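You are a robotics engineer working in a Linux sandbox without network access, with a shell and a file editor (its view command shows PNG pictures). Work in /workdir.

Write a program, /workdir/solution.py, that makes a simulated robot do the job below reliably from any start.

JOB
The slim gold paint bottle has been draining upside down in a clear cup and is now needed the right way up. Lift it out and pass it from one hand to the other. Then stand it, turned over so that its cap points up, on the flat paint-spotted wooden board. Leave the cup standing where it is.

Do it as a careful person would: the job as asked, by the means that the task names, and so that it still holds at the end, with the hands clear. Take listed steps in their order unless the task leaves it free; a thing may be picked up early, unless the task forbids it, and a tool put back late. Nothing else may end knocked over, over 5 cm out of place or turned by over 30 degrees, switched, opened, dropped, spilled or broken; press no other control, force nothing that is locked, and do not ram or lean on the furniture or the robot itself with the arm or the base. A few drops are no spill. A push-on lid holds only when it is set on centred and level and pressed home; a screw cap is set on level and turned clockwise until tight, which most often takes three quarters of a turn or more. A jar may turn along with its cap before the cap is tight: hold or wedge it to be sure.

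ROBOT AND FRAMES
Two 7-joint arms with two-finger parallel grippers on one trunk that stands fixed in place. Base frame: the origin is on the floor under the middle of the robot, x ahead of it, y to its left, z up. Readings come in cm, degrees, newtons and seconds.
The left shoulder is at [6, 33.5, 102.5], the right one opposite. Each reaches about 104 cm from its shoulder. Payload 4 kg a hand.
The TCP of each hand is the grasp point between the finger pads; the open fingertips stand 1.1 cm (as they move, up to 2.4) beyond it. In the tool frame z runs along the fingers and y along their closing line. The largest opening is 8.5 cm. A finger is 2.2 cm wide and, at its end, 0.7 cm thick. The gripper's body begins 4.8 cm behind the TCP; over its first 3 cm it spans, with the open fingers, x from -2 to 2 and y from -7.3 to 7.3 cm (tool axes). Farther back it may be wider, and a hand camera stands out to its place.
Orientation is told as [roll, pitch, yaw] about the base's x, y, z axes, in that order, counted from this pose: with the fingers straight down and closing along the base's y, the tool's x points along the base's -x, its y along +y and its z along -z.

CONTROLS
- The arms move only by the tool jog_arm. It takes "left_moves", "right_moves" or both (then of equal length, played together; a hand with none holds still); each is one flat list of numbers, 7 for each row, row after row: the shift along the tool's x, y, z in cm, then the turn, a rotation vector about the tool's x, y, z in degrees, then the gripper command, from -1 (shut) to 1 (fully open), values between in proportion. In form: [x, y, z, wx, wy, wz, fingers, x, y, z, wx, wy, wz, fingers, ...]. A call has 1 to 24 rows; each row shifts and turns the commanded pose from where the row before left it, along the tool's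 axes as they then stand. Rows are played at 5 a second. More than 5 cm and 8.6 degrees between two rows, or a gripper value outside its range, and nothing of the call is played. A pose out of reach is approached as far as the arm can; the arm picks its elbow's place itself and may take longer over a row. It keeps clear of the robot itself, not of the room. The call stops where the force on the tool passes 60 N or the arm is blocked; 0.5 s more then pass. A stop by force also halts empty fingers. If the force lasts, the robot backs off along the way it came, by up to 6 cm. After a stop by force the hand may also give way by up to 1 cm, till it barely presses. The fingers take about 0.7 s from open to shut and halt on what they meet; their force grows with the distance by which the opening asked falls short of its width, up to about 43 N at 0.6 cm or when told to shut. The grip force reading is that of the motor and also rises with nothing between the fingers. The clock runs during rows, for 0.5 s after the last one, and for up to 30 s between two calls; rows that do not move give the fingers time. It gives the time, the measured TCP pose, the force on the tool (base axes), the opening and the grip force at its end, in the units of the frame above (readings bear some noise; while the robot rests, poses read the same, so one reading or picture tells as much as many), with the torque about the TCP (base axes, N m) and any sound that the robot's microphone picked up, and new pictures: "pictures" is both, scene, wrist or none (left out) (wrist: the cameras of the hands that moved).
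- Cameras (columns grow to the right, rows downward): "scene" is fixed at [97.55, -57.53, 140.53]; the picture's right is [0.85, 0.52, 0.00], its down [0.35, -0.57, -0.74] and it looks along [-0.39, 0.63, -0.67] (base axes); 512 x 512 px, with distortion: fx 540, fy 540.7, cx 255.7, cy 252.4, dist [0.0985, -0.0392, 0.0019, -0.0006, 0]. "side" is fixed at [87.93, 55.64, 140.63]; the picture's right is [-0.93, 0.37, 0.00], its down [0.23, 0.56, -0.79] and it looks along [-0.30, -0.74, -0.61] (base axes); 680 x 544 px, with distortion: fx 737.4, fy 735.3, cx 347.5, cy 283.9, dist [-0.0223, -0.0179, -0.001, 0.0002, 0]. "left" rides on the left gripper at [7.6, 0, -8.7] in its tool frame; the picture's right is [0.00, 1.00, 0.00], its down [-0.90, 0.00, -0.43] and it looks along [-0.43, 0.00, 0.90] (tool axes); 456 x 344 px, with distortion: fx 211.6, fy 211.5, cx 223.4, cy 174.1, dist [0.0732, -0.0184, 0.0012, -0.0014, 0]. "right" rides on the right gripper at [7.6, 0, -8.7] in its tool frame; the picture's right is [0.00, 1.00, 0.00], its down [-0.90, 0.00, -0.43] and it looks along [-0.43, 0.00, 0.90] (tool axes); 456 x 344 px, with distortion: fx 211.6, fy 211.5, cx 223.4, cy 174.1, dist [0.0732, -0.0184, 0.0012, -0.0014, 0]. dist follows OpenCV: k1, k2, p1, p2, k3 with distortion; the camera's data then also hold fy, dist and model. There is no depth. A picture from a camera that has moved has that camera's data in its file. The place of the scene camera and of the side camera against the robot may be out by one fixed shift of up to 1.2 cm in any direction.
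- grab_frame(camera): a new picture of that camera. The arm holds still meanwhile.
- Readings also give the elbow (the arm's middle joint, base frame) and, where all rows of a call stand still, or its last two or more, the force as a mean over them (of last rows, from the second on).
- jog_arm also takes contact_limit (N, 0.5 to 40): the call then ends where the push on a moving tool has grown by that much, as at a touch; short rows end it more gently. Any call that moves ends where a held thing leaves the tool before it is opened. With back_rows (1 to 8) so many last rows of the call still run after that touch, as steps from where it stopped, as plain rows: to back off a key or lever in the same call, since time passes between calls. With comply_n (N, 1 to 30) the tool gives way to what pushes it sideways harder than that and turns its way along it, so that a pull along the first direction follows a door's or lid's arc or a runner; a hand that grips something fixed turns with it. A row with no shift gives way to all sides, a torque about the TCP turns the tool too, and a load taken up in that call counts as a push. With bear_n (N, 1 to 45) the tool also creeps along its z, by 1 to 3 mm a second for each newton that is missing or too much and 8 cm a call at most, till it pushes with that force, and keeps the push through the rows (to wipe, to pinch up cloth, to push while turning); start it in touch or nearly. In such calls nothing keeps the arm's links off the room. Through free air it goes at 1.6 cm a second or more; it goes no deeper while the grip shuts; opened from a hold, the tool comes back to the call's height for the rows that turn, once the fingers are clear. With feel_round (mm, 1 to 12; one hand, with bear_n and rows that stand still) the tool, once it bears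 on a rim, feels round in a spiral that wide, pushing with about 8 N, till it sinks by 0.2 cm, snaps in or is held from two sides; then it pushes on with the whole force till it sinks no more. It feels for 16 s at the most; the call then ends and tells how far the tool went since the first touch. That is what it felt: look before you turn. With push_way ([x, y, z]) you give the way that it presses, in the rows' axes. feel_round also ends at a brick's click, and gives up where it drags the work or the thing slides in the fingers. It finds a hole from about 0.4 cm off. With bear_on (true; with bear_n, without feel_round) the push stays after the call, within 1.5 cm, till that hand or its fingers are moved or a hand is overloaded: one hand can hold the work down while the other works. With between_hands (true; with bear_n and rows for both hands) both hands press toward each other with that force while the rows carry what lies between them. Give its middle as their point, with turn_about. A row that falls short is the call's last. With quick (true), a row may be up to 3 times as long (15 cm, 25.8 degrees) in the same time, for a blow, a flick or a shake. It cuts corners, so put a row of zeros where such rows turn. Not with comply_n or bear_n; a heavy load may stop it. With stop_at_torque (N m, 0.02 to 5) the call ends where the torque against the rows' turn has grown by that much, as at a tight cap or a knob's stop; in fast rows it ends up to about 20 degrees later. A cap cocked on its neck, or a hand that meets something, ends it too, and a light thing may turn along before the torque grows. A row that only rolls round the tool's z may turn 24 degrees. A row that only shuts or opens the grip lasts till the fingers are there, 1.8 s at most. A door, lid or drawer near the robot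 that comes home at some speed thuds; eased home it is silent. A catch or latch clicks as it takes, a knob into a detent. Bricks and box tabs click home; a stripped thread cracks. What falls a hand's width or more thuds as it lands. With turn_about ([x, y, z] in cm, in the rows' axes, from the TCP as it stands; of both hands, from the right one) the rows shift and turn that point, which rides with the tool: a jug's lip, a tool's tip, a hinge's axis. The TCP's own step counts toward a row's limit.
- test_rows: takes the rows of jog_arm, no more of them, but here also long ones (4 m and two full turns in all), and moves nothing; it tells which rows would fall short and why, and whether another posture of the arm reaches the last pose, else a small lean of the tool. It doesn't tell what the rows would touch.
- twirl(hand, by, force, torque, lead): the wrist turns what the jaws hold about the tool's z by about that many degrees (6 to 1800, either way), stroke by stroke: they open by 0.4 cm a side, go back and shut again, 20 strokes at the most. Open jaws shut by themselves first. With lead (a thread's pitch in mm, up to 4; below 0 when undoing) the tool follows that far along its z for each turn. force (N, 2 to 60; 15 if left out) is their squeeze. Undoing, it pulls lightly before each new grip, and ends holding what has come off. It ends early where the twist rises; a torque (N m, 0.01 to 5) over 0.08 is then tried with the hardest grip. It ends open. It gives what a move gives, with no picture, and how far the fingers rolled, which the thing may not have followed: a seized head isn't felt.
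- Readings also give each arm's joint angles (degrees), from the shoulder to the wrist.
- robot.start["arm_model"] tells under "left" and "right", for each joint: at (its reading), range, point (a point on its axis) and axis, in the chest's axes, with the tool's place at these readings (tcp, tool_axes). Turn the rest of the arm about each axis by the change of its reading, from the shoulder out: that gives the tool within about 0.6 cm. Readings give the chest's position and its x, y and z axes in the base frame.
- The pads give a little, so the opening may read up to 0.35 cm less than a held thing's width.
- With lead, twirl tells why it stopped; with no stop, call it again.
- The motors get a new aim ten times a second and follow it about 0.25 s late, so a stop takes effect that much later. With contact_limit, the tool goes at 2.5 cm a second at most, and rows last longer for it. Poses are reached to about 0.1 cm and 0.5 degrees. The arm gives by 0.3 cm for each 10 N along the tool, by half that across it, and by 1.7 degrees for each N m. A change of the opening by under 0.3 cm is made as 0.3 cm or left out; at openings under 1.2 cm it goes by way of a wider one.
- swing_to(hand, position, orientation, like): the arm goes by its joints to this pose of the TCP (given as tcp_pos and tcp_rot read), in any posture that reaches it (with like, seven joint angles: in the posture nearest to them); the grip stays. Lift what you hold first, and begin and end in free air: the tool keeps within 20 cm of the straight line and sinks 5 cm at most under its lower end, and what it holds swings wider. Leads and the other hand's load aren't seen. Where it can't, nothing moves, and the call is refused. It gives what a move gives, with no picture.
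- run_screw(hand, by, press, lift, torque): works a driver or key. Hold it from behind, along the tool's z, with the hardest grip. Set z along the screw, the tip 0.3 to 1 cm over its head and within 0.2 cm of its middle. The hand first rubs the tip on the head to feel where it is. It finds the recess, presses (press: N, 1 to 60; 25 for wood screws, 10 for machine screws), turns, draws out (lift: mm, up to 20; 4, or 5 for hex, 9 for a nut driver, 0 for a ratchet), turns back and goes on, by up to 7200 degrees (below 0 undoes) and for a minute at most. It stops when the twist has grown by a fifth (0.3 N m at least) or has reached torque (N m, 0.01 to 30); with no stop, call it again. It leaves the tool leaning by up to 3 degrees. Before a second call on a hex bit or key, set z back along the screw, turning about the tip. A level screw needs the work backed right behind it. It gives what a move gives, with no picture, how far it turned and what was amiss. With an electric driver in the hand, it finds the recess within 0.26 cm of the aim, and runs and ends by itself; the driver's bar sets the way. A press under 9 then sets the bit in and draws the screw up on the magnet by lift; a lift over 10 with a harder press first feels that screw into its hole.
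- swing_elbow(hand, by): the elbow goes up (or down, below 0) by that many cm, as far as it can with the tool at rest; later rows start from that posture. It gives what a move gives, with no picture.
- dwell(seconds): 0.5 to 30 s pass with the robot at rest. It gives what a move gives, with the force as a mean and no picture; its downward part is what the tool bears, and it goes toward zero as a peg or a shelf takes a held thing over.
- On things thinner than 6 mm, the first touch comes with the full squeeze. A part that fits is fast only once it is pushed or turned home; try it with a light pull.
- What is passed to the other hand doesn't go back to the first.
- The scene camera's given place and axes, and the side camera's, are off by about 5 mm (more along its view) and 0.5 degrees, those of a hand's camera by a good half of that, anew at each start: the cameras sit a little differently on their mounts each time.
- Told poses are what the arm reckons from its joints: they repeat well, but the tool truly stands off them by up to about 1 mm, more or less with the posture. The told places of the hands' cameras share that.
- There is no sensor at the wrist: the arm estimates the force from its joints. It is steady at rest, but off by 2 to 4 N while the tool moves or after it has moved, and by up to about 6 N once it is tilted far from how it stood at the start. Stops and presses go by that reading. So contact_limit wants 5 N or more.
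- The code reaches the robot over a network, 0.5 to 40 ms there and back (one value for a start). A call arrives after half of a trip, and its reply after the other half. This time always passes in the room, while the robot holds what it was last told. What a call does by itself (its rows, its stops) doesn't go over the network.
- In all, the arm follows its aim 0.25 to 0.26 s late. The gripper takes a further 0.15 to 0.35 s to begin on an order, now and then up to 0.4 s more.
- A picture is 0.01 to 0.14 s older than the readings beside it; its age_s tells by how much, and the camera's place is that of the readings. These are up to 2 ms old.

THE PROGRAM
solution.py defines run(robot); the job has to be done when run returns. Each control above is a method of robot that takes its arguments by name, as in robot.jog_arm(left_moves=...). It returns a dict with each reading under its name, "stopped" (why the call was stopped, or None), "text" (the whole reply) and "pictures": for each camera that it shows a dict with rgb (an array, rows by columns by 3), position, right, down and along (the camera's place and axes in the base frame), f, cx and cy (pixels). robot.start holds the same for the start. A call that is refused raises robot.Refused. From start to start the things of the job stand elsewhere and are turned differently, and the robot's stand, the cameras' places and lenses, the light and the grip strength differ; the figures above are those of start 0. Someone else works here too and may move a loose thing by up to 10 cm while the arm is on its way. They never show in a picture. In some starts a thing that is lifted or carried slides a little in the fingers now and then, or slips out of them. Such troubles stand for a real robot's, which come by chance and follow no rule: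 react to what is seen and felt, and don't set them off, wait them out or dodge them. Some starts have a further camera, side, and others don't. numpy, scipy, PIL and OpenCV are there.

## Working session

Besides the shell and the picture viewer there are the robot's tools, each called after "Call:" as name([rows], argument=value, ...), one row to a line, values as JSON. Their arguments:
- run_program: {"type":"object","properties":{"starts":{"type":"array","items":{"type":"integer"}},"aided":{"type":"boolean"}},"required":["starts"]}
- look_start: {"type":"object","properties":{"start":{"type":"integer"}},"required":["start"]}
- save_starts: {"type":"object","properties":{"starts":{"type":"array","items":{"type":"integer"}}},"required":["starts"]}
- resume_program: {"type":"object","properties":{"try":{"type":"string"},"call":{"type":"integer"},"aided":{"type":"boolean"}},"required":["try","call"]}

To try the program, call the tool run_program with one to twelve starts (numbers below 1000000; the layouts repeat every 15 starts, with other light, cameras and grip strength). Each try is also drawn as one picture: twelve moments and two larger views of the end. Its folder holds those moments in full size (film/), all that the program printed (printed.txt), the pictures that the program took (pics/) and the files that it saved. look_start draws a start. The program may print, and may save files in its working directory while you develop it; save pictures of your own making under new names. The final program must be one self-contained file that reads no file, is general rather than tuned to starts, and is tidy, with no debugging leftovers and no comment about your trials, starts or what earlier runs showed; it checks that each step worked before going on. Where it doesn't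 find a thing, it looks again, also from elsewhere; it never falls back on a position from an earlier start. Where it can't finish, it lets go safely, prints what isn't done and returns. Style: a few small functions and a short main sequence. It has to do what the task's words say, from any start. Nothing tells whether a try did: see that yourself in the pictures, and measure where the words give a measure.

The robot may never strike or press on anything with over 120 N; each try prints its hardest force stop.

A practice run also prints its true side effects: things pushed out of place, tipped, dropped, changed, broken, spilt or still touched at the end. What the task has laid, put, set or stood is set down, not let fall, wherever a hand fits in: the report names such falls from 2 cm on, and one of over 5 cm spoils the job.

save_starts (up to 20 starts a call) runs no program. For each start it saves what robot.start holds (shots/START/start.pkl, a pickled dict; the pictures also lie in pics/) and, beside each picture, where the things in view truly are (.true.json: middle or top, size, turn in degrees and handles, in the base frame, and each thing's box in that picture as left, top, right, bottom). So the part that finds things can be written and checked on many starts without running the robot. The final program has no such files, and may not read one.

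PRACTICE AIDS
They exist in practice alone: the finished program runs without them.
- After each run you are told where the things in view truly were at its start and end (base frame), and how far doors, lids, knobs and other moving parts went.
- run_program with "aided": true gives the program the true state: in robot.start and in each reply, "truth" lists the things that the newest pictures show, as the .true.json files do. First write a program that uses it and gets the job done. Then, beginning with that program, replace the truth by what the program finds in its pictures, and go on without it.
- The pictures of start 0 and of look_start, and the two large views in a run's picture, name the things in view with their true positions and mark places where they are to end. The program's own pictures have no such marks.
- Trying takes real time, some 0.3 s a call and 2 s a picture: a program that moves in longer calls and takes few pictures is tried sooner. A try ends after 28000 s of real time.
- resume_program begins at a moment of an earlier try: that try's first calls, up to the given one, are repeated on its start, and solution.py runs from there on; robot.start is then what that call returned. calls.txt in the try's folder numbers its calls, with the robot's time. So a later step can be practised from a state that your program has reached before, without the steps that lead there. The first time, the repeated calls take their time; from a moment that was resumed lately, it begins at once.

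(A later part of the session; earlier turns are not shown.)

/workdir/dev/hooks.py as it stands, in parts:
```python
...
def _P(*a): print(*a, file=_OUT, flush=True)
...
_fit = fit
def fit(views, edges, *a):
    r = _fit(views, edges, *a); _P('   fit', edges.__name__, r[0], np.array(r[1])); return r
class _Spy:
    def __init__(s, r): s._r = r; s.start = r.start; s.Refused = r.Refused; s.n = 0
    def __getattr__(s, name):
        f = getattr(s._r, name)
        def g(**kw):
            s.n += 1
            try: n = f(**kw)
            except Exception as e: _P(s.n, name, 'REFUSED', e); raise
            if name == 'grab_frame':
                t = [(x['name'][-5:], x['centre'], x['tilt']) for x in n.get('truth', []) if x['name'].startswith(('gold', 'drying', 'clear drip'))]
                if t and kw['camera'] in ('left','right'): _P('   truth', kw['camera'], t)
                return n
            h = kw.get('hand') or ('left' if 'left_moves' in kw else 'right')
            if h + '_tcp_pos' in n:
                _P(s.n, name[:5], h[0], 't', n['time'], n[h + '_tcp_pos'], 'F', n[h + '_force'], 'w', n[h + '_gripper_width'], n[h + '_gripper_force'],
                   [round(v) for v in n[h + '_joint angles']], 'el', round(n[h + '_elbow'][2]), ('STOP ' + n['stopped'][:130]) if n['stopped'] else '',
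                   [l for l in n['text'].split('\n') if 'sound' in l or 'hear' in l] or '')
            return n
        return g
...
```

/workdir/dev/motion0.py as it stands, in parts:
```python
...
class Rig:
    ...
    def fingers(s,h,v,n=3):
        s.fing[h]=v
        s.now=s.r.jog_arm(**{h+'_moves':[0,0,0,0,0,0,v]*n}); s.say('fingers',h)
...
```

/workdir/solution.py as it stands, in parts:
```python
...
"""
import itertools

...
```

Call:
run_program(starts=[100,101,102,103,104,105,106,107,108,109,110,111])

```text
start 100: the program ran to its end; ended at 90 s after 51 calls; force stops 0; side effects: none; picture: runs/009_start100/film.png
truly, at the start (base frame, cm): gold paint bottle middle [79.2, 13.8, 86.4], turned -54.0 degrees; drying board middle [71.6, -12.6, 76.3], turned -10.0 degrees; clear drip cup middle [80.0, 15.0, 81.0], turned -90.0 degrees; gold paint bottle cap middle [79.9, 14.8, 78.1], turned -54.0 degrees
truly, at the end (base frame, cm): gold paint bottle middle [71.3, -12.4, 84.3], turned -61.0 degrees; drying board middle [71.6, -12.6, 76.3], turned -10.0 degrees; gold paint bottle cap middle [71.3, -12.4, 92.7], turned -61.0 degrees; clear drip cup middle [80.0, 15.0, 81.0], turned -90.0 degrees; single doorway tile middle [93.0, -17.5, 78.9], turned -90.0 degrees; grey floor tile middle [93.0, -26.0, 76.4], turned -85.0 degrees; primed floor tile middle [101.5, -18.0, 76.4], turned -89.0 degrees; bare floor tile middle [101.5, -26.0, 76.3], turned -93.0 degrees

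start 101: the program ran to its end; ended at 88 s after 50 calls; force stops 0; side effects: none; picture: runs/009_start101/film.png
truly, at the start (base frame, cm): gold paint bottle middle [79.2, 8.8, 86.4], turned -54.0 degrees; drying board middle [72.9, -2.7, 76.3], turned 95.0 degrees
truly, at the end (base frame, cm): gold paint bottle middle [72.8, -2.7, 84.3], turned -52.0 degrees; drying board middle [72.9, -2.7, 76.3], turned 95.0 degrees; gold paint bottle cap middle [72.8, -2.7, 92.7], turned -52.0 degrees; clear drip cup middle [79.9, 9.9, 81.0], turned -90.0 degrees; single doorway tile middle [93.0, -22.5, 78.9], turned -90.0 degrees; grey floor tile middle [93.0, -31.0, 76.4], turned -85.0 degrees; rough plaster cast middle [96.0, 10.0, 76.6], turned -90.0 degrees; yellow stippling brush middle [100.2, -7.4, 76.4], turned -6.0 degrees; red basecoat brush middle [101.5, -13.2, 76.4], turned 5.0 degrees; primed floor tile middle [101.5, -23.0, 76.4], turned -89.0 degrees; stirring rod middle [101.5, 2.5, 76.3], turned 0.0 degrees; blue mop brush middle [102.2, -2.8, 76.4], turned 1.0 degrees

start 102: the program ran to its end; ended at 89 s after 50 calls; force stops 0; side effects: none; picture: runs/009_start102/film.png
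truly, at the start (base frame, cm): gold paint bottle middle [84.2, 8.8, 86.4], turned -54.0 degrees; drying board middle [74.9, -23.0, 76.3], turned 78.0 degrees; clear drip cup middle [85.0, 10.0, 81.0], turned -90.0 degrees; gold paint bottle cap middle [84.9, 9.8, 78.1], turned -54.0 degrees
truly, at the end (base frame, cm): gold paint bottle middle [74.9, -23.2, 84.3], turned -60.0 degrees; drying board middle [74.9, -23.0, 76.3], turned 78.0 degrees; gold paint bottle cap middle [74.9, -23.2, 92.7], turned -60.0 degrees; clear drip cup middle [85.0, 10.0, 81.0], turned -90.0 degrees; grey floor tile middle [98.0, -31.0, 76.4], turned -85.0 degrees; single doorway tile middle [98.0, -22.5, 78.9], turned -90.0 degrees; bare floor tile middle [106.5, -31.0, 76.3], turned -93.0 degrees

start 103: the program ran to its end; ended at 91 s after 50 calls; force stops 0; side effects: none; picture: runs/009_start103/film.png
truly, at the start (base frame, cm): gold paint bottle middle [79.2, 3.8, 86.4], turned -54.0 degrees; drying board middle [71.5, -33.3, 76.3], turned 10.0 degrees; clear drip cup middle [80.0, 5.0, 81.0], turned -90.0 degrees; gold paint bottle cap middle [79.9, 4.8, 78.1], turned -54.0 degrees
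truly, at the end (base frame, cm): gold paint bottle middle [71.8, -33.2, 84.3], turned -56.0 degrees; drying board middle [71.5, -33.3, 76.3], turned 10.0 degrees; gold paint bottle cap middle [71.8, -33.2, 92.7], turned -56.0 degrees; grey floor tile middle [93.0, -36.0, 76.4], turned -85.0 degrees; clear drip cup middle [80.0, 5.0, 81.0], turned -90.0 degrees; single doorway tile middle [93.0, -27.5, 78.9], turned -90.0 degrees; bare floor tile middle [101.5, -36.0, 76.3], turned -93.0 degrees; primed floor tile middle [101.5, -28.0, 76.4], turned -89.0 degrees

start 104: the program ran to its end; ended at 88 s after 50 calls; force stops 0; side effects: none; picture: runs/009_start104/film.png
truly, at the start (base frame, cm): gold paint bottle middle [79.2, 8.8, 86.4], turned -54.0 degrees; drying board middle [78.3, -14.5, 76.3], turned 129.0 degrees; clear drip cup middle [80.0, 10.0, 81.0], turned -90.0 degrees
truly, at the end (base frame, cm): gold paint bottle middle [78.0, -14.0, 84.3], turned -50.0 degrees; drying board middle [78.3, -14.5, 76.3], turned 129.0 degrees; gold paint bottle cap middle [78.0, -14.0, 92.7], turned -50.0 degrees; clear drip cup middle [80.0, 10.0, 81.0], turned -90.0 degrees; single doorway tile middle [93.0, -22.5, 78.9], turned -90.0 degrees; grey floor tile middle [93.0, -31.0, 76.4], turned -85.0 degrees; primed floor tile middle [101.5, -23.0, 76.4], turned -89.0 degrees; bare floor tile middle [101.5, -31.0, 76.3], turned -93.0 degrees; red basecoat brush middle [101.5, -13.2, 76.4], turned 5.0 degrees; yellow stippling brush middle [100.2, -7.4, 76.4], turned -6.0 degrees; rough plaster cast middle [96.0, 10.0, 76.6], turned -90.0 degrees; blue mop brush middle [102.2, -2.8, 76.4], turned 1.0 degrees; stirring rod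 middle [101.5, 2.5, 76.3], turned 0.0 degrees

start 105: the program ran to its end; ended at 87 s after 50 calls; force stops 0; side effects: none; picture: runs/009_start105/film.png
truly, at the start (base frame, cm): gold paint bottle middle [84.2, 13.8, 86.4], turned -54.0 degrees; drying board middle [82.5, -16.5, 76.3], turned -4.0 degrees
truly, at the end (base frame, cm): gold paint bottle middle [82.3, -16.0, 84.3], turned -46.0 degrees; drying board middle [82.5, -16.5, 76.3], turned -4.0 degrees; gold paint bottle cap middle [82.3, -16.0, 92.7], turned -46.0 degrees; clear drip cup middle [85.0, 15.0, 81.0], turned -90.0 degrees; grey floor tile middle [98.0, -26.0, 76.4], turned -85.0 degrees; single doorway tile middle [98.0, -17.5, 78.9], turned -90.0 degrees; bare floor tile middle [106.5, -26.0, 76.3], turned -93.0 degrees; primed floor tile middle [106.5, -18.0, 76.4], turned -89.0 degrees; red basecoat brush middle [106.5, -8.2, 76.4], turned 5.0 degrees; yellow stippling brush middle [105.2, -2.4, 76.4], turned -6.0 degrees; rough plaster cast middle [101.0, 15.0, 76.6], turned -90.0 degrees; earth stone paint bottle cap middle [112.8, -38.6, 87.0], turned -98.0 degrees

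start 106: the program ran to its end; ended at 88 s after 50 calls; force stops 0; side effects: none; picture: runs/009_start106/film.png
truly, at the start (base frame, cm): gold paint bottle middle [79.2, 13.8, 86.4], turned -54.0 degrees; drying board middle [74.3, -15.1, 76.3], turned -106.0 degrees
truly, at the end (base frame, cm): gold paint bottle middle [74.2, -15.2, 84.3], turned -50.0 degrees; drying board middle [74.3, -15.1, 76.3], turned -106.0 degrees; gold paint bottle cap middle [74.2, -15.2, 92.7], turned -50.0 degrees; clear drip cup middle [80.0, 15.0, 81.0], turned -90.0 degrees; grey floor tile middle [93.0, -26.0, 76.4], turned -85.0 degrees; single doorway tile middle [93.0, -17.5, 78.9], turned -90.0 degrees; bare floor tile middle [101.5, -26.0, 76.3], turned -93.0 degrees; primed floor tile middle [101.5, -18.0, 76.4], turned -89.0 degrees; red basecoat brush middle [101.5, -8.2, 76.4], turned 5.0 degrees

start 107: the program ran to its end; ended at 88 s after 50 calls; force stops 0; side effects: none; picture: runs/009_start107/film.png
truly, at the start (base frame, cm): gold paint bottle middle [79.2, 8.9, 86.4], turned -54.0 degrees; drying board middle [75.9, -19.0, 76.3], turned 83.0 degrees; clear drip cup middle [80.0, 10.0, 81.0], turned -90.0 degrees; gold paint bottle cap middle [79.9, 9.8, 78.1], turned -54.0 degrees
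truly, at the end (base frame, cm): gold paint bottle middle [75.9, -19.2, 84.3], turned -55.0 degrees; drying board middle [75.9, -19.0, 76.3], turned 82.0 degrees; gold paint bottle cap middle [75.9, -19.2, 92.7], turned -55.0 degrees; clear drip cup middle [80.0, 10.0, 81.0], turned -90.0 degrees; grey floor tile middle [93.0, -31.0, 76.4], turned -85.0 degrees; single doorway tile middle [93.0, -22.5, 78.9], turned -90.0 degrees; primed floor tile middle [101.5, -23.0, 76.4], turned -89.0 degrees; bare floor tile middle [101.5, -31.0, 76.3], turned -93.0 degrees; red basecoat brush middle [101.5, -13.2, 76.4], turned 5.0 degrees; yellow stippling brush middle [100.2, -7.4, 76.4], turned -6.0 degrees; rough plaster cast middle [96.0, 10.0, 76.6], turned -90.0 degrees

start 108: the program ran to its end; ended at 78 s after 33 calls; force stops 0; side effects: gold paint is still touched; picture: runs/009_start108/film.png
truly, at the start (base frame, cm): gold paint bottle middle [74.2, 3.8, 86.4], turned -54.0 degrees; drying board middle [65.3, -18.9, 76.3], turned 167.0 degrees; clear drip cup middle [75.0, 5.0, 81.0], turned -90.0 degrees; gold paint bottle cap middle [74.9, 4.8, 78.1], turned -54.0 degrees
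truly, at the end (base frame, cm): gold paint bottle middle [65.6, -18.5, 95.7], turned -49.0 degrees; drying board middle [65.3, -18.9, 76.3], turned 167.0 degrees; gold paint bottle cap middle [65.7, -18.5, 104.1], turned -49.0 degrees; clear drip cup middle [75.0, 5.0, 81.0], turned -90.0 degrees; single doorway tile middle [88.0, -27.5, 78.9], turned -90.0 degrees; grey floor tile middle [88.0, -36.0, 76.4], turned -85.0 degrees; yellow stippling brush middle [95.2, -12.4, 76.4], turned -6.0 degrees; red basecoat brush middle [96.5, -18.2, 76.4], turned 5.0 degrees; primed floor tile middle [96.5, -28.0, 76.4], turned -89.0 degrees; rough plaster cast middle [91.0, 5.0, 76.6], turned -90.0 degrees; blue mop brush middle [97.2, -7.8, 76.4], turned 1.0 degrees; stirring rod middle [96.5, -2.5, 76.3], turned 0.0 degrees; bare floor tile middle [96.5, -36.0, 76.3], turned -93.0 degrees
Not done: the left hand cannot reach [49.  1. 99.]

start 109: the program ran to its end; ended at 88 s after 50 calls; force stops 0; side effects: none; picture: runs/009_start109/film.png
truly, at the start (base frame, cm): gold paint bottle middle [79.2, 8.8, 86.4], turned -54.0 degrees; drying board middle [71.5, -17.8, 76.3], turned -55.0 degrees
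truly, at the end (base frame, cm): gold paint bottle middle [71.5, -17.8, 84.3], turned -49.0 degrees; drying board middle [71.5, -17.8, 76.3], turned -55.0 degrees; gold paint bottle cap middle [71.5, -17.8, 92.7], turned -49.0 degrees; clear drip cup middle [80.0, 10.0, 81.0], turned -90.0 degrees; grey floor tile middle [93.0, -31.0, 76.4], turned -85.0 degrees; single doorway tile middle [93.0, -22.5, 78.9], turned -90.0 degrees; primed floor tile middle [101.5, -23.0, 76.4], turned -89.0 degrees; bare floor tile middle [101.5, -31.0, 76.3], turned -93.0 degrees

start 110: the program ran to its end; ended at 89 s after 50 calls; force stops 0; side effects: none; picture: runs/009_start110/film.png
truly, at the start (base frame, cm): gold paint bottle middle [84.2, 8.9, 86.4], turned -54.0 degrees; drying board middle [85.5, -15.2, 76.3], turned -96.0 degrees
truly, at the end (base frame, cm): gold paint bottle middle [85.1, -15.0, 84.3], turned -50.0 degrees; drying board middle [85.5, -15.2, 76.3], turned -96.0 degrees; gold paint bottle cap middle [85.1, -15.0, 92.7], turned -50.0 degrees; clear drip cup middle [84.9, 10.0, 81.0], turned -90.0 degrees; single doorway tile middle [98.0, -22.5, 78.9], turned -90.0 degrees; grey floor tile middle [98.0, -31.0, 76.4], turned -85.0 degrees; primed floor tile middle [106.5, -23.0, 76.4], turned -89.0 degrees; bare floor tile middle [106.5, -31.0, 76.3], turned -93.0 degrees; red basecoat brush middle [106.5, -13.2, 76.4], turned 5.0 degrees; yellow stippling brush middle [105.2, -7.4, 76.4], turned -6.0 degrees; rough plaster cast middle [101.0, 10.0, 76.6], turned -90.0 degrees; blue mop brush middle [107.2, -2.8, 76.4], turned 1.0 degrees; stirring rod middle [106.5, 2.5, 76.3], turned 0.0 degrees; brown paint pot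 lid middle [116.5, -21.2, 79.9], turned -90.0 degrees; black ink pot lid middle [116.5, -30.0, 79.9], turned -90.0 degrees; earth stone paint bottle cap middle [112.8, -43.6, 87.0], turned -98.0 degrees

start 111: the program ran to its end; ended at 89 s after 50 calls; force stops 0; side effects: none; picture: runs/009_start111/film.png
truly, at the start (base frame, cm): gold paint bottle middle [84.2, 8.8, 86.4], turned -54.0 degrees; drying board middle [75.1, -7.5, 76.3], turned 111.0 degrees
truly, at the end (base frame, cm): gold paint bottle middle [75.0, -7.5, 84.3], turned -51.0 degrees; drying board middle [75.1, -7.5, 76.3], turned 111.0 degrees; gold paint bottle cap middle [75.0, -7.5, 92.7], turned -51.0 degrees; clear drip cup middle [85.0, 10.0, 81.0], turned -90.0 degrees; single doorway tile middle [98.0, -22.5, 78.9], turned -90.0 degrees; grey floor tile middle [98.0, -31.0, 76.4], turned -85.0 degrees
```

```bash
cd /workdir; cut -c1-170 runs/009_start100/out.txt | tail -32; grep -h STOP runs/009_*/out.txt | sed 's/\[[-0-9, ]*\] el//' | cut -c1-150; for d in runs/009_*; do echo $d $(grep 'fit bottle' $d/out.txt | sed -n '3,6p' | sed 's/ *fit bottle_edges//' | tr -s ' '); done
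```

```text
5 swing r t 21.2 [59.29, -26.96, 99.02] F [1.3, -1.8, 1.3] w 8.51 0.0 [-56, 47, -44, 118, 93, -41, -23] el 131  
   fit bottle_edges [79.11 13.84 87.32  0.07  0.17 -1.1 ] [0.44 0.22]
10 swing l t 28.4 [71.23, 19.1, 93.79] F [-0.9, 0.4, -1.8] w 8.51 0.2 [-35, 58, -44, 111, 43, -37, 25] el 125  
   fit bottle_edges [79.21 13.85 87.1   0.07  0.13 -1.03] [0.48 0.2 ]
15 jog_a l t 36.0 [78.94, 13.43, 91.05] F [-1.4, 1.1, -2.3] w 8.51 0.0 [-24, 66, -43, 96, 41, -32, 23] el 120  
16 jog_a l t 38.0 [78.92, 13.43, 91.01] F [-1.7, 0.6, -0.9] w 4.39 37.9 [-24, 66, -43, 96, 41, -32, 23] el 120  
17 jog_a l t 40.0 [78.96, 13.33, 104.05] F [-0.4, 1.0, -2.5] w 4.39 38.0 [-28, 54, -52, 94, 41, -19, 15] el 128  
18 swing l t 45.2 [78.33, 2.48, 103.43] F [0.1, 2.1, -0.9] w 4.36 37.0 [-20, 64, -55, 91, 41, -29, -70] el 121  
19 swing l t 50.2 [75.99, -7.04, 102.02] F [1.0, 2.5, -3.4] w 4.32 34.8 [-12, 74, -58, 88, 43, -38, -156] el 115  
20 jog_a l t 52.0 [76.02, -7.04, 91.96] F [-0.5, 1.6, -2.4] w 4.32 35.2 [-12, 88, -59, 84, 52, -41, -153] el 105  
   fit bottle_edges [76.41 -7.49 96.46  0.11 -0.13  0.99] [0.45]
22 jog_a r t 54.6 [70.85, -15.36, 101.17] F [0.4, -0.7, 1.0] w 8.51 0.1 [-35, 51, -45, 99, 91, -30, -45] el 130  
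   fit bottle_edges [76.53 -7.61 96.43  0.11 -0.12  0.99] [0.45]
24 jog_a r t 59.4 [76.77, -7.85, 98.46] F [1.3, -1.1, 1.1] w 8.51 0.0 [-23, 58, -44, 88, 86, -24, -42] el 125  
25 jog_a r t 61.9 [76.73, -7.81, 98.5] F [-1.0, -0.2, 0.6] w 4.39 38.3 [-23, 58, -44, 88, 86, -24, -42] el 125  
26 jog_a l t 63.6 [76.0, -7.01, 91.97] F [-0.5, 2.1, -3.2] w 7.27 0.1 [-12, 88, -59, 84, 52, -41, -153] el 105  
27 jog_a l t 65.6 [63.2, 8.29, 90.3] F [0.9, 1.5, -1.3] w 7.27 0.0 [-34, 86, -51, 114, 60, -52, -146] el 106  
28 swing l t 69.8 [58.09, 17.91, 99.46] F [-0.3, 0.9, -3.8] w 7.27 0.1 [-50, 62, -49, 124, 73, -49, -79] el 122  
29 swing l t 73.8 [50.0, 25.03, 101.03] F [0.7, 0.0, -1.5] w 7.27 0.1 [-63, 38, -44, 134, 86, -47, -14] el 136  
   fit board_edges [ 71.21 -12.16 168.92] [0.43]
33 jog_a r t 76.2 [71.13, -12.17, 97.76] F [0.9, 0.3, 0.7] w 4.36 37.6 [-10, 42, -22, 112, 33, -41, -2] el 134  
34 swing l t 79.5 [54.55, 7.74, 99.0] F [-1.1, 1.5, -1.7] w 7.27 0.0 [-28, 43, -45, 134, 37, -47, 16] el 134  
   fit bottle_edges [ 71.14 -12.16  94.91  -0.01  -0.     1.  ] [0.53]
   fit board_edges [ 71.37 -12.34 169.43] [0.45]
39 jog_a r t 81.9 [71.44, -12.3, 88.9] F [0.7, -0.5, -0.2] w 4.36 37.2 [-8, 54, -19, 112, 31, -51, 5] el 128  
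   fit bottle_edges [ 71.38 -12.33  86.01   0.01  -0.     1.  ] [0.41]
   fit board_edges [ 71.33 -12.35 169.15] [0.44]
44 jog_a r t 83.7 [71.36, -12.38, 89.05] F [1.0, -0.3, -0.1] w 4.36 38.0 [-8, 53, -18, 112, 31, -51, 6] el 128  
45 jog_a r t 86.2 [71.41, -12.21, 86.34] F [0.2, -0.7, 1.7] w 4.36 38.2 [-7, 57, -18, 112, 30, -54, 7] el 125 STOP stopped in row 10 (right hand): the force on the tool c
46 jog_a r t 88.0 [71.36, -12.31, 86.34] F [0.3, -0.2, 1.4] w 7.24 0.0 [-7, 57, -18, 112, 30, -54, 7] el 126  
47 jog_a r t 89.5 [60.47, -19.98, 90.74] F [1.5, 0.1, 1.1] w 7.24 0.1 [-20, 48, -16, 133, 40, -63, 9] el 131  
   fit bottle_edges [ 71.43 -12.39  83.81   0.04   0.01   1.11] [0.39 0.42]
45 jog_a r t 86.2 [71.41, -12.21, 86.34] F [0.2, -0.7, 1.7] w 4.36 38.2  125 STOP stopped in row 10 (right hand): the force on the tool changed by as 
44 jog_a r t 84.9 [72.98, -2.63, 85.62] F [-1.0, -2.5, 2.2] w 4.41 33.8  125 STOP stopped in row 9 (right hand): the force on the tool changed by as m
44 jog_a r t 86.3 [75.01, -23.15, 86.05] F [-1.9, 3.8, 1.4] w 4.35 27.6  122 STOP stopped in row 9 (right hand): the force on the tool changed by as m
44 jog_a r t 87.0 [71.79, -33.22, 85.51] F [-1.6, 2.9, -0.9] w 4.4 38.0  119 STOP stopped in row 8 (right hand): the force on the tool changed by as m
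44 jog_a r t 84.9 [77.76, -14.16, 85.81] F [-2.6, -1.2, 1.4] w 4.39 43.8  122 STOP stopped in row 10 (right hand): the force on the tool changed by as
44 jog_a r t 84.0 [82.44, -15.77, 85.81] F [0.5, 0.7, 1.6] w 4.37 37.2  121 STOP stopped in row 10 (right hand): the force on the tool changed by as m
44 jog_a r t 84.8 [74.07, -15.14, 86.0] F [0.7, -2.5, 1.0] w 4.4 40.5  123 STOP stopped in row 10 (right hand): the force on the tool changed by as mu
44 jog_a r t 85.0 [75.94, -19.21, 86.17] F [-0.2, 2.8, -0.9] w 4.41 28.2  123 STOP stopped in row 9 (right hand): the force on the tool changed by as 
44 jog_a r t 84.7 [71.45, -17.71, 85.83] F [0.7, -0.3, 2.2] w 4.39 32.5  124 STOP stopped in row 9 (right hand): the force on the tool changed by as m
44 jog_a r t 85.5 [85.06, -14.96, 85.52] F [0.7, -2.2, 0.5] w 4.39 34.3  119 STOP stopped in row 11 (right hand): the force on the tool changed by as 
44 jog_a r t 86.2 [75.19, -7.19, 86.06] F [1.4, 1.9, 2.8] w 4.35 31.0  124 STOP stopped in row 10 (right hand): the force on the tool changed by as mu
runs/009_start100 [76.41 -7.49 96.46 0.11 -0.13 0.99] [0.45] [76.53 -7.61 96.43 0.11 -0.12 0.99] [0.45] [ 71.14 -12.16 94.91 -0.01 -0. 1. ] [0.53] [ 71.38 -12.33 86.01 0.01 -0. 1. ] [0.41]
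runs/009_start101 [ 76.27 -11.88 96.39 0.08 -0.09 0.99] [0.48] [ 76.32 -11.9 96.11 0.07 -0.09 0.99] [0.42] [72.8 -3.03 95.87 -0.01 -0.01 1. ] [0.57] [72.8 -2.75 86.02 0. 0. 1. ] [0.42]
runs/009_start102 [ 82.25 -10.27 95.56 0.09 -0.1 0.99] [0.47] [ 82.2 -10.22 95.47 0.08 -0.1 0.99] [0.45] [ 75.42 -22.17 95.82 -0. 0. 1. ] [0.53] [ 74.98 -23.05 86.18 -0.02 -0.01 1. ] [0.41]
runs/009_start103 [ 76.17 -16.23 96.47 0.09 -0.1 0.99] [0.46] [ 76.18 -16.18 96.18 0.08 -0.09 0.99] [0.47] [ 72.2 -33.18 96.23 -0. -0. 1. ] [0.54] [ 71.77 -33.48 86.1 0. 0. 1. ] [0.41]
runs/009_start104 [ 76.34 -12.08 95.72 0.08 -0.1 0.99] [0.48] [ 76.36 -12.13 95.78 0.07 -0.09 0.99] [0.45] [ 78.21 -13.95 95.56 0.02 0. 1. ] [0.58] [ 78.08 -14.04 85.98 -0. 0. 1. ] [0.4]
runs/009_start105 [82.35 -5.84 96.21 0.09 -0.11 0.99] [0.5] [82.37 -5.83 96.2 0.1 -0.11 0.99] [0.5] [ 81.82 -15.67 95.46 0.01 0. 1. ] [0.52] [ 82.02 -16.1 85.91 -0.02 -0.01 1. ] [0.38]
runs/009_start106 [76.2 -5.81 96.25 0.05 -0.06 1. ] [0.45] [76.22 -5.76 96.27 0.06 -0.07 1. ] [0.45] [ 73.99 -14.92 95.09 0.02 0.01 1. ] [0.5] [ 74.08 -15.15 86.14 -0. -0. 1. ] [0.39]
runs/009_start107 [ 76.18 -11.7 96.96 0.09 -0.11 0.99] [0.45] [ 76.23 -11.77 96.96 0.09 -0.1 0.99] [0.45] [ 75.81 -18.89 95.44 0. -0. 1. ] [0.5] [ 76.12 -19.18 86.21 -0.01 0. 1. ] [0.38]
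runs/009_start108 [ 71.96 -18.15 96.76 0.07 -0.09 0.99] [0.48] [ 72.02 -18.19 96.68 0.07 -0.09 0.99] [0.48]
runs/009_start109 [ 76.17 -11.71 96.15 0.09 -0.1 0.99] [0.45] [ 76.22 -11.74 96.19 0.08 -0.1 0.99] [0.45] [ 71.52 -17.4 95.47 0. -0. 1. ] [0.51] [ 71.55 -17.78 86.08 0. -0. 1. ] [0.39]
runs/009_start110 [ 80.97 -12.14 96.31 0.1 -0.12 0.99] [0.46] [ 80.98 -12.09 96.06 0.09 -0.11 0.99] [0.47] [ 85.32 -14.21 95.87 0. 0.01 1. ] [0.59] [ 85.54 -14.58 85.94 -0.01 -0. 1. ] [0.41]
runs/009_start111 [ 82.2 -11.84 96.95 0.06 -0.07 1. ] [0.51] [ 82.33 -11.97 96.81 0.05 -0.06 1. ] [0.49] [75.56 -7.21 95.41 -0. -0. 1. ] [0.48] [75.48 -7.1 86.02 -0.01 -0.01 1. ] [0.38]
```

```bash
cd /workdir; cp main.py dev/main_v1.py; cat > main.py <<'E'
"""Lift the gold paint bottle out of its cup, pass it from one hand to the other and stand it cap up on the board.

Lengths are in cm and angles in degrees. A bottle pose is six numbers: the point MIDDLE cm from its foot, then the
direction from foot to cap. A board pose is x, y and yaw. A hand's axes are the columns of a 3 x 3 matrix.
"""
import itertools

import cv2
import numpy as np
from scipy.ndimage import map_coordinates
from scipy.optimize import least_squares
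from scipy.spatial.transform import Rotation

UP, LEFT = np.array([0.0, 0.0, 1.0]), np.array([0.0, 1.0, 0.0])
FINGERS_DOWN = np.diag([-1.0, 1.0, -1.0])
SIDE = {"left": 1, "right": -1}
OTHER = {"left": "right", "right": "left"}
OPEN, SHUT = 0.8, -1.0
HAND_BALLS = np.array([                   # the room that an open hand takes: x, y, z in its own axes, and radius
    (0, 4, 0, 1.2), (0, -4, 0, 1.2), (0, 5.5, -6, 2), (0, -5.5, -6, 2), (-4.3, 0, -10.3, 3),
    (7.6, 0, -8.7, 2.2), (7, 0, -19, 2.5), (0, 0, -12, 4.5), (0, 0, -22, 5), (0, 0, -31, 6)])

TABLE = 76.0
CUP_RADIUS, CUP_RIM = 4.5, TABLE + 10.5
BOARD_SIZE, BOARD_TOP = (14.0, 11.0), TABLE + 0.6
RADIUS, LENGTH, MIDDLE = 2.2, 18.1, 7.0
BAND = (10.6, 12.0)                       # the purple band's edges, from the foot
OUTLINE = np.array(                       # the gold body: distance from the foot, radius, slope of the normal
    [(0.05, 2.15, slope) for slope in (-70, -50, -35, -20)]
    + [(s, RADIUS, 0) for s in (*np.linspace(0.8, 9.8, 11), 12.5, 13.1)]
    + [(13.75, 2.05, 25), (14.2, 1.7, 50)])
SEEN = 0.25                               # the outline match from which a thing counts as seen
ATTEMPTS = 6


class Trouble(Exception):
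    """A step has not worked."""


def require(condition, problem):
    if not condition:
        raise Trouble(problem)


# Geometry

def unit(v):
    return v / np.linalg.norm(v, axis=-1, keepdims=True)


def heading(degrees):
    angle = np.radians(degrees)
    return np.stack([np.cos(angle), np.sin(angle), 0 * angle], axis=-1)


def inward(hand, degrees):
    """The level direction that is this far from straight ahead, toward the other hand's side."""
    return heading(-SIDE[hand] * degrees)


def turned(rotation_vector):
    return cv2.Rodrigues(np.asarray(rotation_vector, float))[0]


def at_height(point, height):
    return np.array([point[0], point[1], height])


def along(bottle, distance):
    """The point on the bottle's axis at this distance from its foot."""
    return bottle[:3] + (distance - MIDDLE) * bottle[3:]


def hand_axes(camera_side, approach, lean):
    """A hand that points along `approach`, square to the line `camera_side`, and then leans in from that side."""
    approach = unit(approach - (approach @ camera_side) * camera_side)
    closing = np.cross(approach, camera_side)
    return turned(-np.radians(lean) * closing) @ np.c_[camera_side, closing, approach]


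def grip_pose(bottle, distance, camera_end, approach, lean, shallow=0.0):
    """The hand's pose round the bottle, its camera toward the cap (1) or the foot (-1)."""
    axes = hand_axes(camera_end * bottle[3:], approach, lean)
    return along(bottle, distance) - shallow * axes[:, 2], axes


def lean_of(held):
    """How far the hand leans in from its camera's end of the bottle that it holds."""
    return np.degrees(np.arctan(-held[5] / held[3]))


def holding_pose(held, middle, axis, approach):
    """The hand's pose that brings the bottle in it to this place and direction."""
    axes = hand_axes(np.sign(held[3]) * axis, approach, lean_of(held))
    return middle - axes @ held[:3], axes


# Seeing: outlines are matched to the steps in how yellow a picture is

def make_view(picture):
    log = np.log(cv2.GaussianBlur(picture["rgb"].astype(np.float32), (0, 0), 0.8) + 12)
    return dict(picture, yellow=(log[..., 0] + log[..., 1]) / 2 - log[..., 2])


def project(view, points):
    ray = points - view["position"]
    depth = np.maximum(ray @ view["along"], 1e-3)
    x, y = ray @ view["right"] / depth, ray @ view["down"] / depth
    k1, k2, p1, p2, k3 = view.get("dist", np.zeros(5))
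    r = np.minimum(x * x + y * y, 2.5)
    gain = 1 + r * (k1 + r * (k2 + r * k3))
    column = view["f"] * (x * gain + 2 * p1 * x * y + p2 * (r + 2 * x * x)) + view["cx"]
    row = view.get("fy", view["f"]) * (y * gain + p1 * (r + 2 * y * y) + 2 * p2 * x * y) + view["cy"]
    return row, column


def bottle_edges(poses, eye):
    """For each pose, points where the gold ends as seen from `eye`, and the way out of the gold there."""
    axis = unit(poses[:, None, 3:])
    foot = poses[:, None, :3] - MIDDLE * axis
    height = np.sum((eye - foot) * axis, axis=-1, keepdims=True)
    offset = eye - foot - height * axis
    distance, front = np.linalg.norm(offset, axis=-1, keepdims=True), unit(offset)
    side = np.cross(axis, front)
    s, radius, slope = OUTLINE[:, :1], OUTLINE[:, 1:2], np.radians(OUTLINE[:, 2:])
    cos = np.clip((radius - np.tan(slope) * (height - s)) / distance, -1, 1)
    around = np.linspace(-0.8, 0.8, 4)[:, None]
    points, outward = [], []
    for sign, band_edge in zip((1, -1), BAND):
        radial = cos * front + sign * np.sqrt(1 - cos ** 2) * side
        points += [foot + s * axis + radius * radial,
                   foot + band_edge * axis + RADIUS * (np.cos(around) * front + np.sin(around) * side)]
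        outward += [np.cos(slope) * radial + np.sin(slope) * axis, 0.7 * sign * axis + 0 * around]
    return np.concatenate(points, axis=1), np.concatenate(outward, axis=1)


def board_edges(poses, eye):
    """For each pose, points on the board's rim and the way out there; they are the same for any eye."""
    run, end = np.linspace(-0.85, 0.85, 8), np.ones(8)
    u, v = np.r_[run, run, end, -end][:, None], np.r_[end, -end, run, run][:, None]
    long, short = heading(poses[:, 2:]), heading(poses[:, 2:] + 90)
    middle = np.c_[poses[:, :2], np.full(len(poses), BOARD_TOP)][:, None]
    rim = middle + (u * long * BOARD_SIZE[0] + v * short * BOARD_SIZE[1]) / 2
    return rim, np.trunc(u) * long + np.trunc(v) * short


def match(view, edges, poses, gap):
    """How much more yellow the picture is `gap` cm inside each pose's outline than outside, from -1 to 1."""
    points, outward = edges(poses, view["position"])
    pixel = np.linalg.norm(points - view["position"], axis=-1, keepdims=True) / view["f"]
    step = np.maximum(gap, 1.2 * pixel) * outward
    inner, outer = (map_coordinates(view["yellow"], project(view, p), order=1, cval=np.nan)
                    for p in (points - step, points + step))
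    return np.nan_to_num(np.tanh((inner - outer) / 0.7)).mean(axis=1)


def best_of(views, edges, poses, gap, count=1):
    scores = sum(match(view, edges, poses, gap) for view in views)
    return poses[np.argsort(-scores)[:count]]


def fit(views, edges, guesses, spread, gap):
    """Improve the guesses along the rows of `spread`; gives the best pose, or None if no view bears it out."""
    random, results = np.random.default_rng(0), []
    for mean in guesses:
        covariance = spread.T @ spread
        for width in np.geomspace(1.0, gap / 2, 18):
            best = best_of(views, edges, random.multivariate_normal(mean, covariance, 500), width, 50)
            covariance = 0.7 * (best - mean).T @ (best - mean) / len(best) + 0.3 * covariance
            mean = best.mean(axis=0)
        results.append(mean)
    pose = best_of(views, edges, np.array(results), gap)
    return pose[0] if max(match(view, edges, pose, gap)[0] for view in views) > SEEN else None


def fit_bottle(views, guesses, spread):
    pose = fit(views, bottle_edges, guesses, spread, 0.4)
    return None if pose is None else np.r_[pose[:3], unit(pose[3:])]


def table_spots():
    return np.array(list(itertools.product(np.arange(52, 102, 1.5), np.arange(-55, 50, 1.5))))


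def guess_bottle(views, height, axes):
    """The best place on the table for a bottle with its middle at this height and one of these axes."""
    spots = table_spots()
    groups = (np.c_[spots, np.tile([TABLE + height, *axis], (len(spots), 1))] for axis in axes)
    best = np.concatenate([best_of(views, bottle_edges, poses, 1.1) for poses in groups])
    return best_of(views, bottle_edges, best, 1.1)[0]


def guess_board(views):
    poses = np.array([(*spot, yaw) for spot in table_spots() for yaw in range(0, 180, 15)])
    return best_of(views, board_edges, poses, 1.3)[0]


# The robot

class Rig:
    """The robot with its last readings, and what is known of the job so far."""

    def __init__(self, robot):
        self.robot, self.now = robot, robot.start
        self.fingers = {"left": OPEN, "right": OPEN}
        self.fixed_cameras = [name for name in ("scene", "side") if name in robot.start["pictures"]]
        self.models = {hand: {key: np.array(value) for key, value in model.items()}
                       for hand, model in robot.start["arm_model"].items()}
        self.cup = None                   # where the cup stands
        self.hand = None                  # the hand that has taken the bottle last
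        self.held = None                  # the bottle's pose in that hand's axes
        self.passed = False

    def pose(self, hand):
        turn = Rotation.from_euler("xyz", self.now[hand + "_tcp_rot"], degrees=True).as_matrix()
        return np.array(self.now[hand + "_tcp_pos"]), turn @ FINGERS_DOWN

    def holds(self, hand, least=2 * RADIUS - 0.6):
        return self.fingers[hand] == SHUT and least < self.now[hand + "_gripper_width"] < 2 * RADIUS + 0.6

    def look(self, *cameras):
        return [make_view(self.robot.grab_frame(camera=name)["pictures"][name]) for name in cameras]

    def pose_at(self, hand, angles):
        """Where the hand would stand at these joint angles."""
        model = self.models[hand]
        position, turn = np.array(self.now["chest position"]), np.array(self.now["chest axes"]).T
        for point, axis, change in zip(model["point"], model["axis"], np.radians(angles - model["at"])):
            joint = turned(axis * change)
            position, turn = position + turn @ (point - joint @ point), turn @ joint
        return position + turn @ model["tcp"], turn @ model["tool_axes"].T

    def posture(self, hand, position, axes):
        """Joint angles for this pose with the elbow up and room to the joints' limits, or None."""
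        def misfit(angles):
            reached, turn = self.pose_at(hand, angles)
            return np.r_[reached - position, 20 * (turn - axes).ravel(), 0.004 * (angles[2] + 45)]

        limits = [-110, 0, -90, 15, -60, -108, -160], [90, 110, 45, 140, 135, 108, 160]
        best = min((least_squares(misfit, [0, 50, -45, 90, 30, bend, roll], bounds=limits, max_nfev=40)
                    for bend in (-45, 45) for roll in (-100, 60)), key=lambda result: result.cost)
        return best.x if np.linalg.norm(best.fun[:-1]) < 0.2 else None

    def can_stand(self, hand, position, axes):
        """Whether the hand reaches this pose and is clear of the table and the cup there."""
        centres, radii = position + HAND_BALLS[:, :3] @ axes.T, HAND_BALLS[:, 3]
        by_cup = np.linalg.norm((centres - self.cup)[:, :2], axis=1) < radii + CUP_RADIUS
        clear = np.all(centres[:, 2] - radii > np.where(by_cup, CUP_RIM, TABLE + 0.5))
        return clear and self.posture(hand, position, axes) is not None

    def swing(self, hand, position, axes):
        """A long move through free air, by the joints, in short legs that the shoulder lifts a little."""
        start, goal = np.array(self.now[hand + "_joint angles"]), self.posture(hand, position, axes)
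        require(goal is not None, f"the {hand} hand cannot reach {position.round()}")
        legs = np.linspace(start, goal, int(np.abs(goal - start).max() / 80) + 2)[1:]
        legs[:-1, 1] -= 4
        poses = [self.pose_at(hand, angles) for angles in legs[:-1]] + [(position, axes)]
        for angles, (point, turn) in zip(legs, poses):
            orientation = Rotation.from_matrix(turn @ FINGERS_DOWN).as_euler("xyz", degrees=True)
            self.now = self.robot.swing_to(hand=hand, position=point.tolist(), orientation=orientation.tolist(),
                                           like=angles.tolist())
            require(not self.now["stopped"], self.now["stopped"])

    def jog(self, hand, position, axes=None, step=2.0, **options):
        """A straight move; gives the reason if it was stopped on the way."""
        start, start_axes = self.pose(hand)
        turn = np.zeros(3) if axes is None else Rotation.from_matrix(start_axes.T @ axes).as_rotvec()
        count = int(max(np.linalg.norm(position - start) / step, np.degrees(np.linalg.norm(turn)) / 6)) + 1
        rows = np.array([[*(position - start) @ start_axes @ turned(turn * k / count) / count,
                          *np.degrees(turn) / count, self.fingers[hand]] for k in range(count)])
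        for first in range(0, count, 24):
            self.now = self.robot.jog_arm(**{hand + "_moves": rows[first:first + 24].ravel().tolist()}, **options)
            if self.now["stopped"]:
                break
        return self.now["stopped"]

    def move(self, hand, position, axes=None, **options):
        """A straight move that has to arrive."""
        stopped = self.jog(hand, position, axes, **options)
        require(np.linalg.norm(self.pose(hand)[0] - position) < 1, stopped or f"the {hand} hand fell short")

    def lower(self, hand, height):
        """Go straight down, to this height at most; tells whether something was touched."""
        return bool(self.jog(hand, at_height(self.pose(hand)[0], height), step=0.4, contact_limit=6))

    def grip(self, hand, order):
        self.fingers[hand] = order
        self.now = self.robot.jog_arm(**{hand + "_moves": [0, 0, 0, 0, 0, 0, order] * 3})

    def back_off(self, hand, distance):
        position, axes = self.pose(hand)
        self.jog(hand, position - distance * axes[:, 2], step=3.0)

    def watch(self, hand, spot):
        """Bring the hand's camera to look at this spot of the table, more from the side the nearer the spot is."""
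        way = inward(hand, np.degrees(np.arccos(np.clip((spot[0] - 55) / 26, 0.2, 0.64))))
        self.swing(hand, at_height(spot - 26 * way, TABLE + 23), hand_axes(UP, way, 15))

    def passing_place(self):
        """A spot over the table beside the cup, toward the robot's middle."""
        return self.cup - [3, np.copysign(19, self.cup[1]), 0]


# Finding things

def see_bottle(rig):
    """The bottle on the table, be it upside down in its cup, standing or lying, or None."""
    views = rig.look("left", "right", *rig.fixed_cameras)
    guesses = [guess_bottle(views, LENGTH - MIDDLE, [-UP]), guess_bottle(views, MIDDLE, [UP]),
               guess_bottle(views, RADIUS, heading(np.arange(0, 360, 15)))]
    bottle = fit_bottle(views[:2], guesses * 2, np.diag([1, 1, 1, 0.1, 0.1, 0.1]))
    if bottle is not None and bottle[5] < -0.9:
        rig.cup = at_height(along(bottle, LENGTH), TABLE)
    return bottle


def see_board(rig, hand):
    """The middle of the board's top, or None."""
    views = rig.look(hand, *rig.fixed_cameras)
    board = fit(views[:1], board_edges, [guess_board(views)], np.diag([1, 1, 8]), 1.2)
    return None if board is None else at_height(board, BOARD_TOP)


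def find_bottle(rig):
    """Look with both hands where the bottle should be, and then from other places along the table."""
    if rig.cup is None:
        rig.cup = at_height(guess_bottle(rig.look(*rig.fixed_cameras, *SIDE), LENGTH - MIDDLE, [-UP]), TABLE)
    likely = rig.cup if rig.hand is None else rig.passing_place()
    for spot in (likely, np.array([78.0, 20, 0]), np.array([70.0, 0, 0]), np.array([78.0, -20, 0])):
        for hand in sorted(SIDE, key=lambda name: SIDE[name] * (rig.pose(name)[0][1] - spot[1])):
            rig.watch(hand, spot)
        bottle = see_bottle(rig)
        if bottle is not None:
            return bottle
    raise Trouble("the bottle is nowhere to be seen")


def find_board(rig, hand):
    """Look for the board with the free hand: first from far out on its own side, then from nearer."""
    for outward in (19, 0):
        rig.watch(hand, rig.passing_place() + outward * SIDE[hand] * LEFT)
        board = see_board(rig, hand)
        if board is not None:
            return board
    raise Trouble("the board is nowhere to be seen")


def note_hold(rig, hand, bottle):
    require(rig.holds(hand), f"the bottle is not in the {hand} hand")
    position, axes = rig.pose(hand)
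    rig.hand, rig.held = hand, np.r_[(bottle[:3] - position) @ axes, bottle[3:] @ axes]


def see_held(rig):
    """Measure with the free hand's camera where the held bottle is; it can slide and swivel between the pads."""
    require(rig.holds(rig.hand), f"the bottle has left the {rig.hand} hand")
    position, axes = rig.pose(rig.hand)
    guesses = []
    for swivel, slide in itertools.product((0, -20, 20), (0, -2.5, 2.5)):
        middle, axis = rig.held.reshape(2, 3) * [1, 0, 1] @ (axes @ turned([0, np.radians(swivel), 0])).T
        guesses.append(np.r_[position + middle + slide * axis, axis])
    spread = np.array([[*axes[:, 0], 0, 0, 0], [*axes[:, 2], 0, 0, 0],
                       [0, 0, 0, *0.15 * np.cross(axes[:, 1], guesses[0][3:])]])
    bottle = fit_bottle(rig.look(OTHER[rig.hand]), guesses, spread)
    require(bottle is not None, f"the bottle is not to be seen in the {rig.hand} hand")
    note_hold(rig, rig.hand, bottle)
    return bottle


# The steps of the job

def grip_choices(rig, bottle):
    """Hands and grips for the bottle as it rests, best first. The first hand leaves room above it for the second."""
    hands = [rig.hand] if rig.passed else sorted(SIDE, key=lambda hand: -SIDE[hand] * bottle[1])
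    if abs(bottle[5]) > 0.7:
        distance = 3.0 if bottle[5] < 0 else 9.0 if rig.passed else 6.3
        return [(hand, (distance, np.sign(bottle[5]), inward(hand, angle), 14))
                for hand in hands for angle in (40, 15, 65)]
    distance, camera_end = (10.5, 1) if rig.passed else (3.5, -1)
    ways = [turned(np.radians(roll) * bottle[3:]) @ -UP for roll in (0, 9, -9, 18, -18)]
    return [(hand, (distance, camera_end, way, lean, 1.0))
            for lean in (15, 30, 3, 42, -20, -35) for hand in hands for way in ways]


def entry_pose(position, axes):
    """Where a hand starts its straight way in to this grip."""
    start = position - 12 * axes[:, 2]
    return at_height(start, max(start[2], TABLE + 16)), axes


def pick_up(rig, bottle):
    for hand, grip in grip_choices(rig, bottle):
        pose = grip_pose(bottle, *grip)
        if rig.can_stand(hand, *pose) and rig.can_stand(hand, *entry_pose(*pose)):
            break
    else:
        raise Trouble("no hand can get at the bottle")
    rig.swing(hand, *entry_pose(*pose))
    for standoff in (5, 0):
        before, bottle = bottle, see_bottle(rig)
        require(bottle is not None and np.linalg.norm(bottle[:3] - before[:3]) < 3, "the bottle has moved")
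        position, axes = grip_pose(bottle, *grip)
        rig.move(hand, position - standoff * axes[:, 2], axes, contact_limit=12)
    rig.grip(hand, SHUT)
    note_hold(rig, hand, bottle)
    rig.jog(hand, position + 13 * UP)
    require(rig.holds(hand), "the bottle has slipped while being lifted")


def pass_over(rig):
    """Turn the bottle cap up beside the cup, where the other hand takes it above the first."""
    giver, taker, place = rig.hand, OTHER[rig.hand], rig.passing_place()
    rig.watch(taker, place)
    rig.swing(giver, place + 25 * UP, hand_axes(np.sign(rig.held[3]) * UP, inward(giver, 50), 5))
    rig.move(giver, place + 16 * UP)
    for standoff in (10, 0):
        bottle = see_held(rig)
        giver_at = MIDDLE - rig.held[:3] @ rig.held[3:]
        require(giver_at < 7 and lean_of(rig.held) > -12, "the grip leaves no room for the other hand")
        position, axes = grip_pose(bottle, np.clip(giver_at + 6, 9, 12.3), 1, inward(taker, 50), 18)
        rig.move(taker, position - standoff * axes[:, 2], axes, contact_limit=12)
    rig.grip(taker, SHUT)
    note_hold(rig, taker, bottle)
    rig.grip(giver, OPEN)
    rig.passed = rig.holds(taker)
    rig.back_off(giver, 18)
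    require(rig.holds(taker), "the bottle has slipped while being passed")


def standing_pose(rig, board, gap):
    """The holding hand's pose with the bottle upright, its foot this far over the board's middle."""
    for angle in (35, 60, 10):
        position, axes = holding_pose(rig.held, board + MIDDLE * UP, UP, inward(rig.hand, angle))
        if rig.can_stand(rig.hand, position, axes):
            return position + gap * UP, axes
    raise Trouble("the bottle cannot be stood on the board with this grip")


def stand_on_board(rig):
    hand, watcher = rig.hand, OTHER[rig.hand]
    board = find_board(rig, watcher)
    rig.swing(hand, *standing_pose(rig, board, 12))
    rig.watch(watcher, board)
    for _ in range(5):
        bottle, board = see_held(rig), see_board(rig, watcher)
        require(board is not None, "the board is no longer to be seen")
        if np.linalg.norm(along(bottle, 0) - board - 2 * UP) < 0.8 and bottle[5] > np.cos(np.radians(2.5)):
            break
        rig.move(hand, *standing_pose(rig, board, 2))
    else:
        raise Trouble("the bottle does not come upright over the board")
    require(rig.lower(hand, rig.pose(hand)[0][2] - 4), "the bottle has not touched the board")
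    require(along(see_held(rig), 0)[2] < BOARD_TOP + 0.9, "the bottle was stopped above the board")
    rig.grip(hand, OPEN)
    rig.back_off(hand, 14)


def check_result(rig):
    bottle, board = see_bottle(rig), see_board(rig, OTHER[rig.hand])
    require(bottle is not None and bottle[5] > 0.98, "the bottle is not standing upright")
    require(board is not None and np.linalg.norm(along(bottle, 0) - board) < 3, "the bottle is not on the board")


def lay_down(rig):
    """Lay the held bottle on the table where its hand can take it again from any side."""
    hand, spot = rig.hand, rig.cup + [-5, 19 * SIDE[rig.hand], RADIUS]
    for angle in (60, -60, 120, -120):
        position, axes = holding_pose(rig.held, spot, heading(angle), -UP)
        if rig.can_stand(hand, position + UP, axes) and rig.can_stand(hand, position + 14 * UP, axes):
            rig.jog(hand, at_height(rig.pose(hand)[0], TABLE + 24))
            rig.swing(hand, position + 14 * UP, axes)
            return


def let_go(rig):
    """Empty both hands, setting down what they hold, and draw them back."""
    for hand in sorted(SIDE, key=rig.holds):
        if rig.holds(hand):
            with contextlib.suppress(Trouble, rig.robot.Refused):
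                lay_down(rig)
        if rig.holds(hand, least=1.0):
            rig.lower(hand, TABLE + 2)
        rig.grip(hand, OPEN)
        if rig.pose(hand)[0][2] < TABLE + 22.5:
            rig.back_off(hand, 12)
            rig.jog(hand, at_height(rig.pose(hand)[0], TABLE + 23), step=3.0)


def run(robot):
    rig = Rig(robot)
    for _ in range(ATTEMPTS):
        try:
            pick_up(rig, find_bottle(rig))
            if not rig.passed:
                pass_over(rig)
            stand_on_board(rig)
            check_result(rig)
            print("Done: the bottle has changed hands and stands cap up on the board.")
            return
        except (Trouble, robot.Refused) as trouble:
            print("Trouble:", trouble)
            let_go(rig)
    print("Not done: the bottle is not standing on the board" + ("." if rig.passed else ", nor has it changed hands."))
E
sed -i 's/^import itertools/import contextlib\nimport itertools/' main.py
python3 - <<'E'
s=open('/workdir/dev/hooks.py').read()
a=s.index("def fit("); b=s.index("class _Spy")
s=s[:a]+'''def fit(views, edges, guesses, spread, gap):
    global SEEN
    keep, SEEN = SEEN, -9; r = _fit(views, edges, guesses, spread, gap); SEEN = keep
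    sc = np.array([match(v, edges, r[None], gap)[0] for v in views]); _P('   fit', edges.__name__, r, sc)
    return r if sc.max() > SEEN else None
'''+s[b:]
open('/workdir/dev/hooks.py','w').write(s)
E
cat > dev/t4.py <<'E'
import sys,pickle,time; sys.path.insert(0,'/workdir')
from main import *
class R: start=pickle.load(open('shots/0/start.pkl','rb'))
rig=Rig(R)
for x in (55,60,64,70,78,86,95):
    row=''
    for y in (-45,-33,-20,-10,0,10,20,30):
        spot=np.array([x,y,0.]); way=inward('left',np.degrees(np.arccos(np.clip((spot[0]-55)/26,0.2,0.64))))
        q=rig.posture('left',at_height(spot-26*way,TABLE+23),hand_axes(UP,way,15))
        row+=' %-18s'%('-' if q is None else '%d,%d,%d,%d'%tuple(q[[0,2,4,5]]))
    print(x,row)
E
python3 dev/t4.py
```

```text
55  3,-45,55,-29       -13,-45,73,-35     -32,-44,98,-43     -47,-45,117,-50    -58,-45,133,-60    -66,-44,-35,72     -70,-45,-28,85     -70,-45,-23,101   
60  1,-45,71,-26       -13,-44,85,-33     -32,-47,107,-40    -43,-45,121,-50    -53,-45,134,-61    -60,-44,-35,73     -64,-44,-28,87     -64,-45,-24,104   
64  5,-45,37,-28       -10,-45,56,-33     -29,-44,83,-38     -43,-45,104,-43    -55,-45,122,-52    -63,-45,-43,62     -68,-43,-35,75     -69,-44,-28,90    
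70  17,-44,-5,-41      1,-45,10,-44       -18,-44,34,-43     -36,-44,58,-41     -53,-44,86,-41     -65,-44,110,-47    -73,-44,-51,55     -77,-45,-39,67    
78  18,-45,-10,-36     3,-44,5,-39        -15,-44,27,-39     -31,-44,49,-38     -46,-45,76,-37     -58,-44,101,-41    -66,-44,-58,49     -71,-44,-44,59    
86  15,-44,-6,-24      1,-45,13,-27       -15,-45,38,-29     -28,-45,61,-30     -40,-45,86,-33     -50,-45,109,-39    -58,-45,126,-48    -62,-45,-41,60    
95  16,-44,1,-9        1,-44,33,-14       -13,-45,62,-19     -24,-45,85,-24     -34,-44,105,-30    -42,-44,121,-39    -48,-44,133,-50    -51,-45,-36,64    
```

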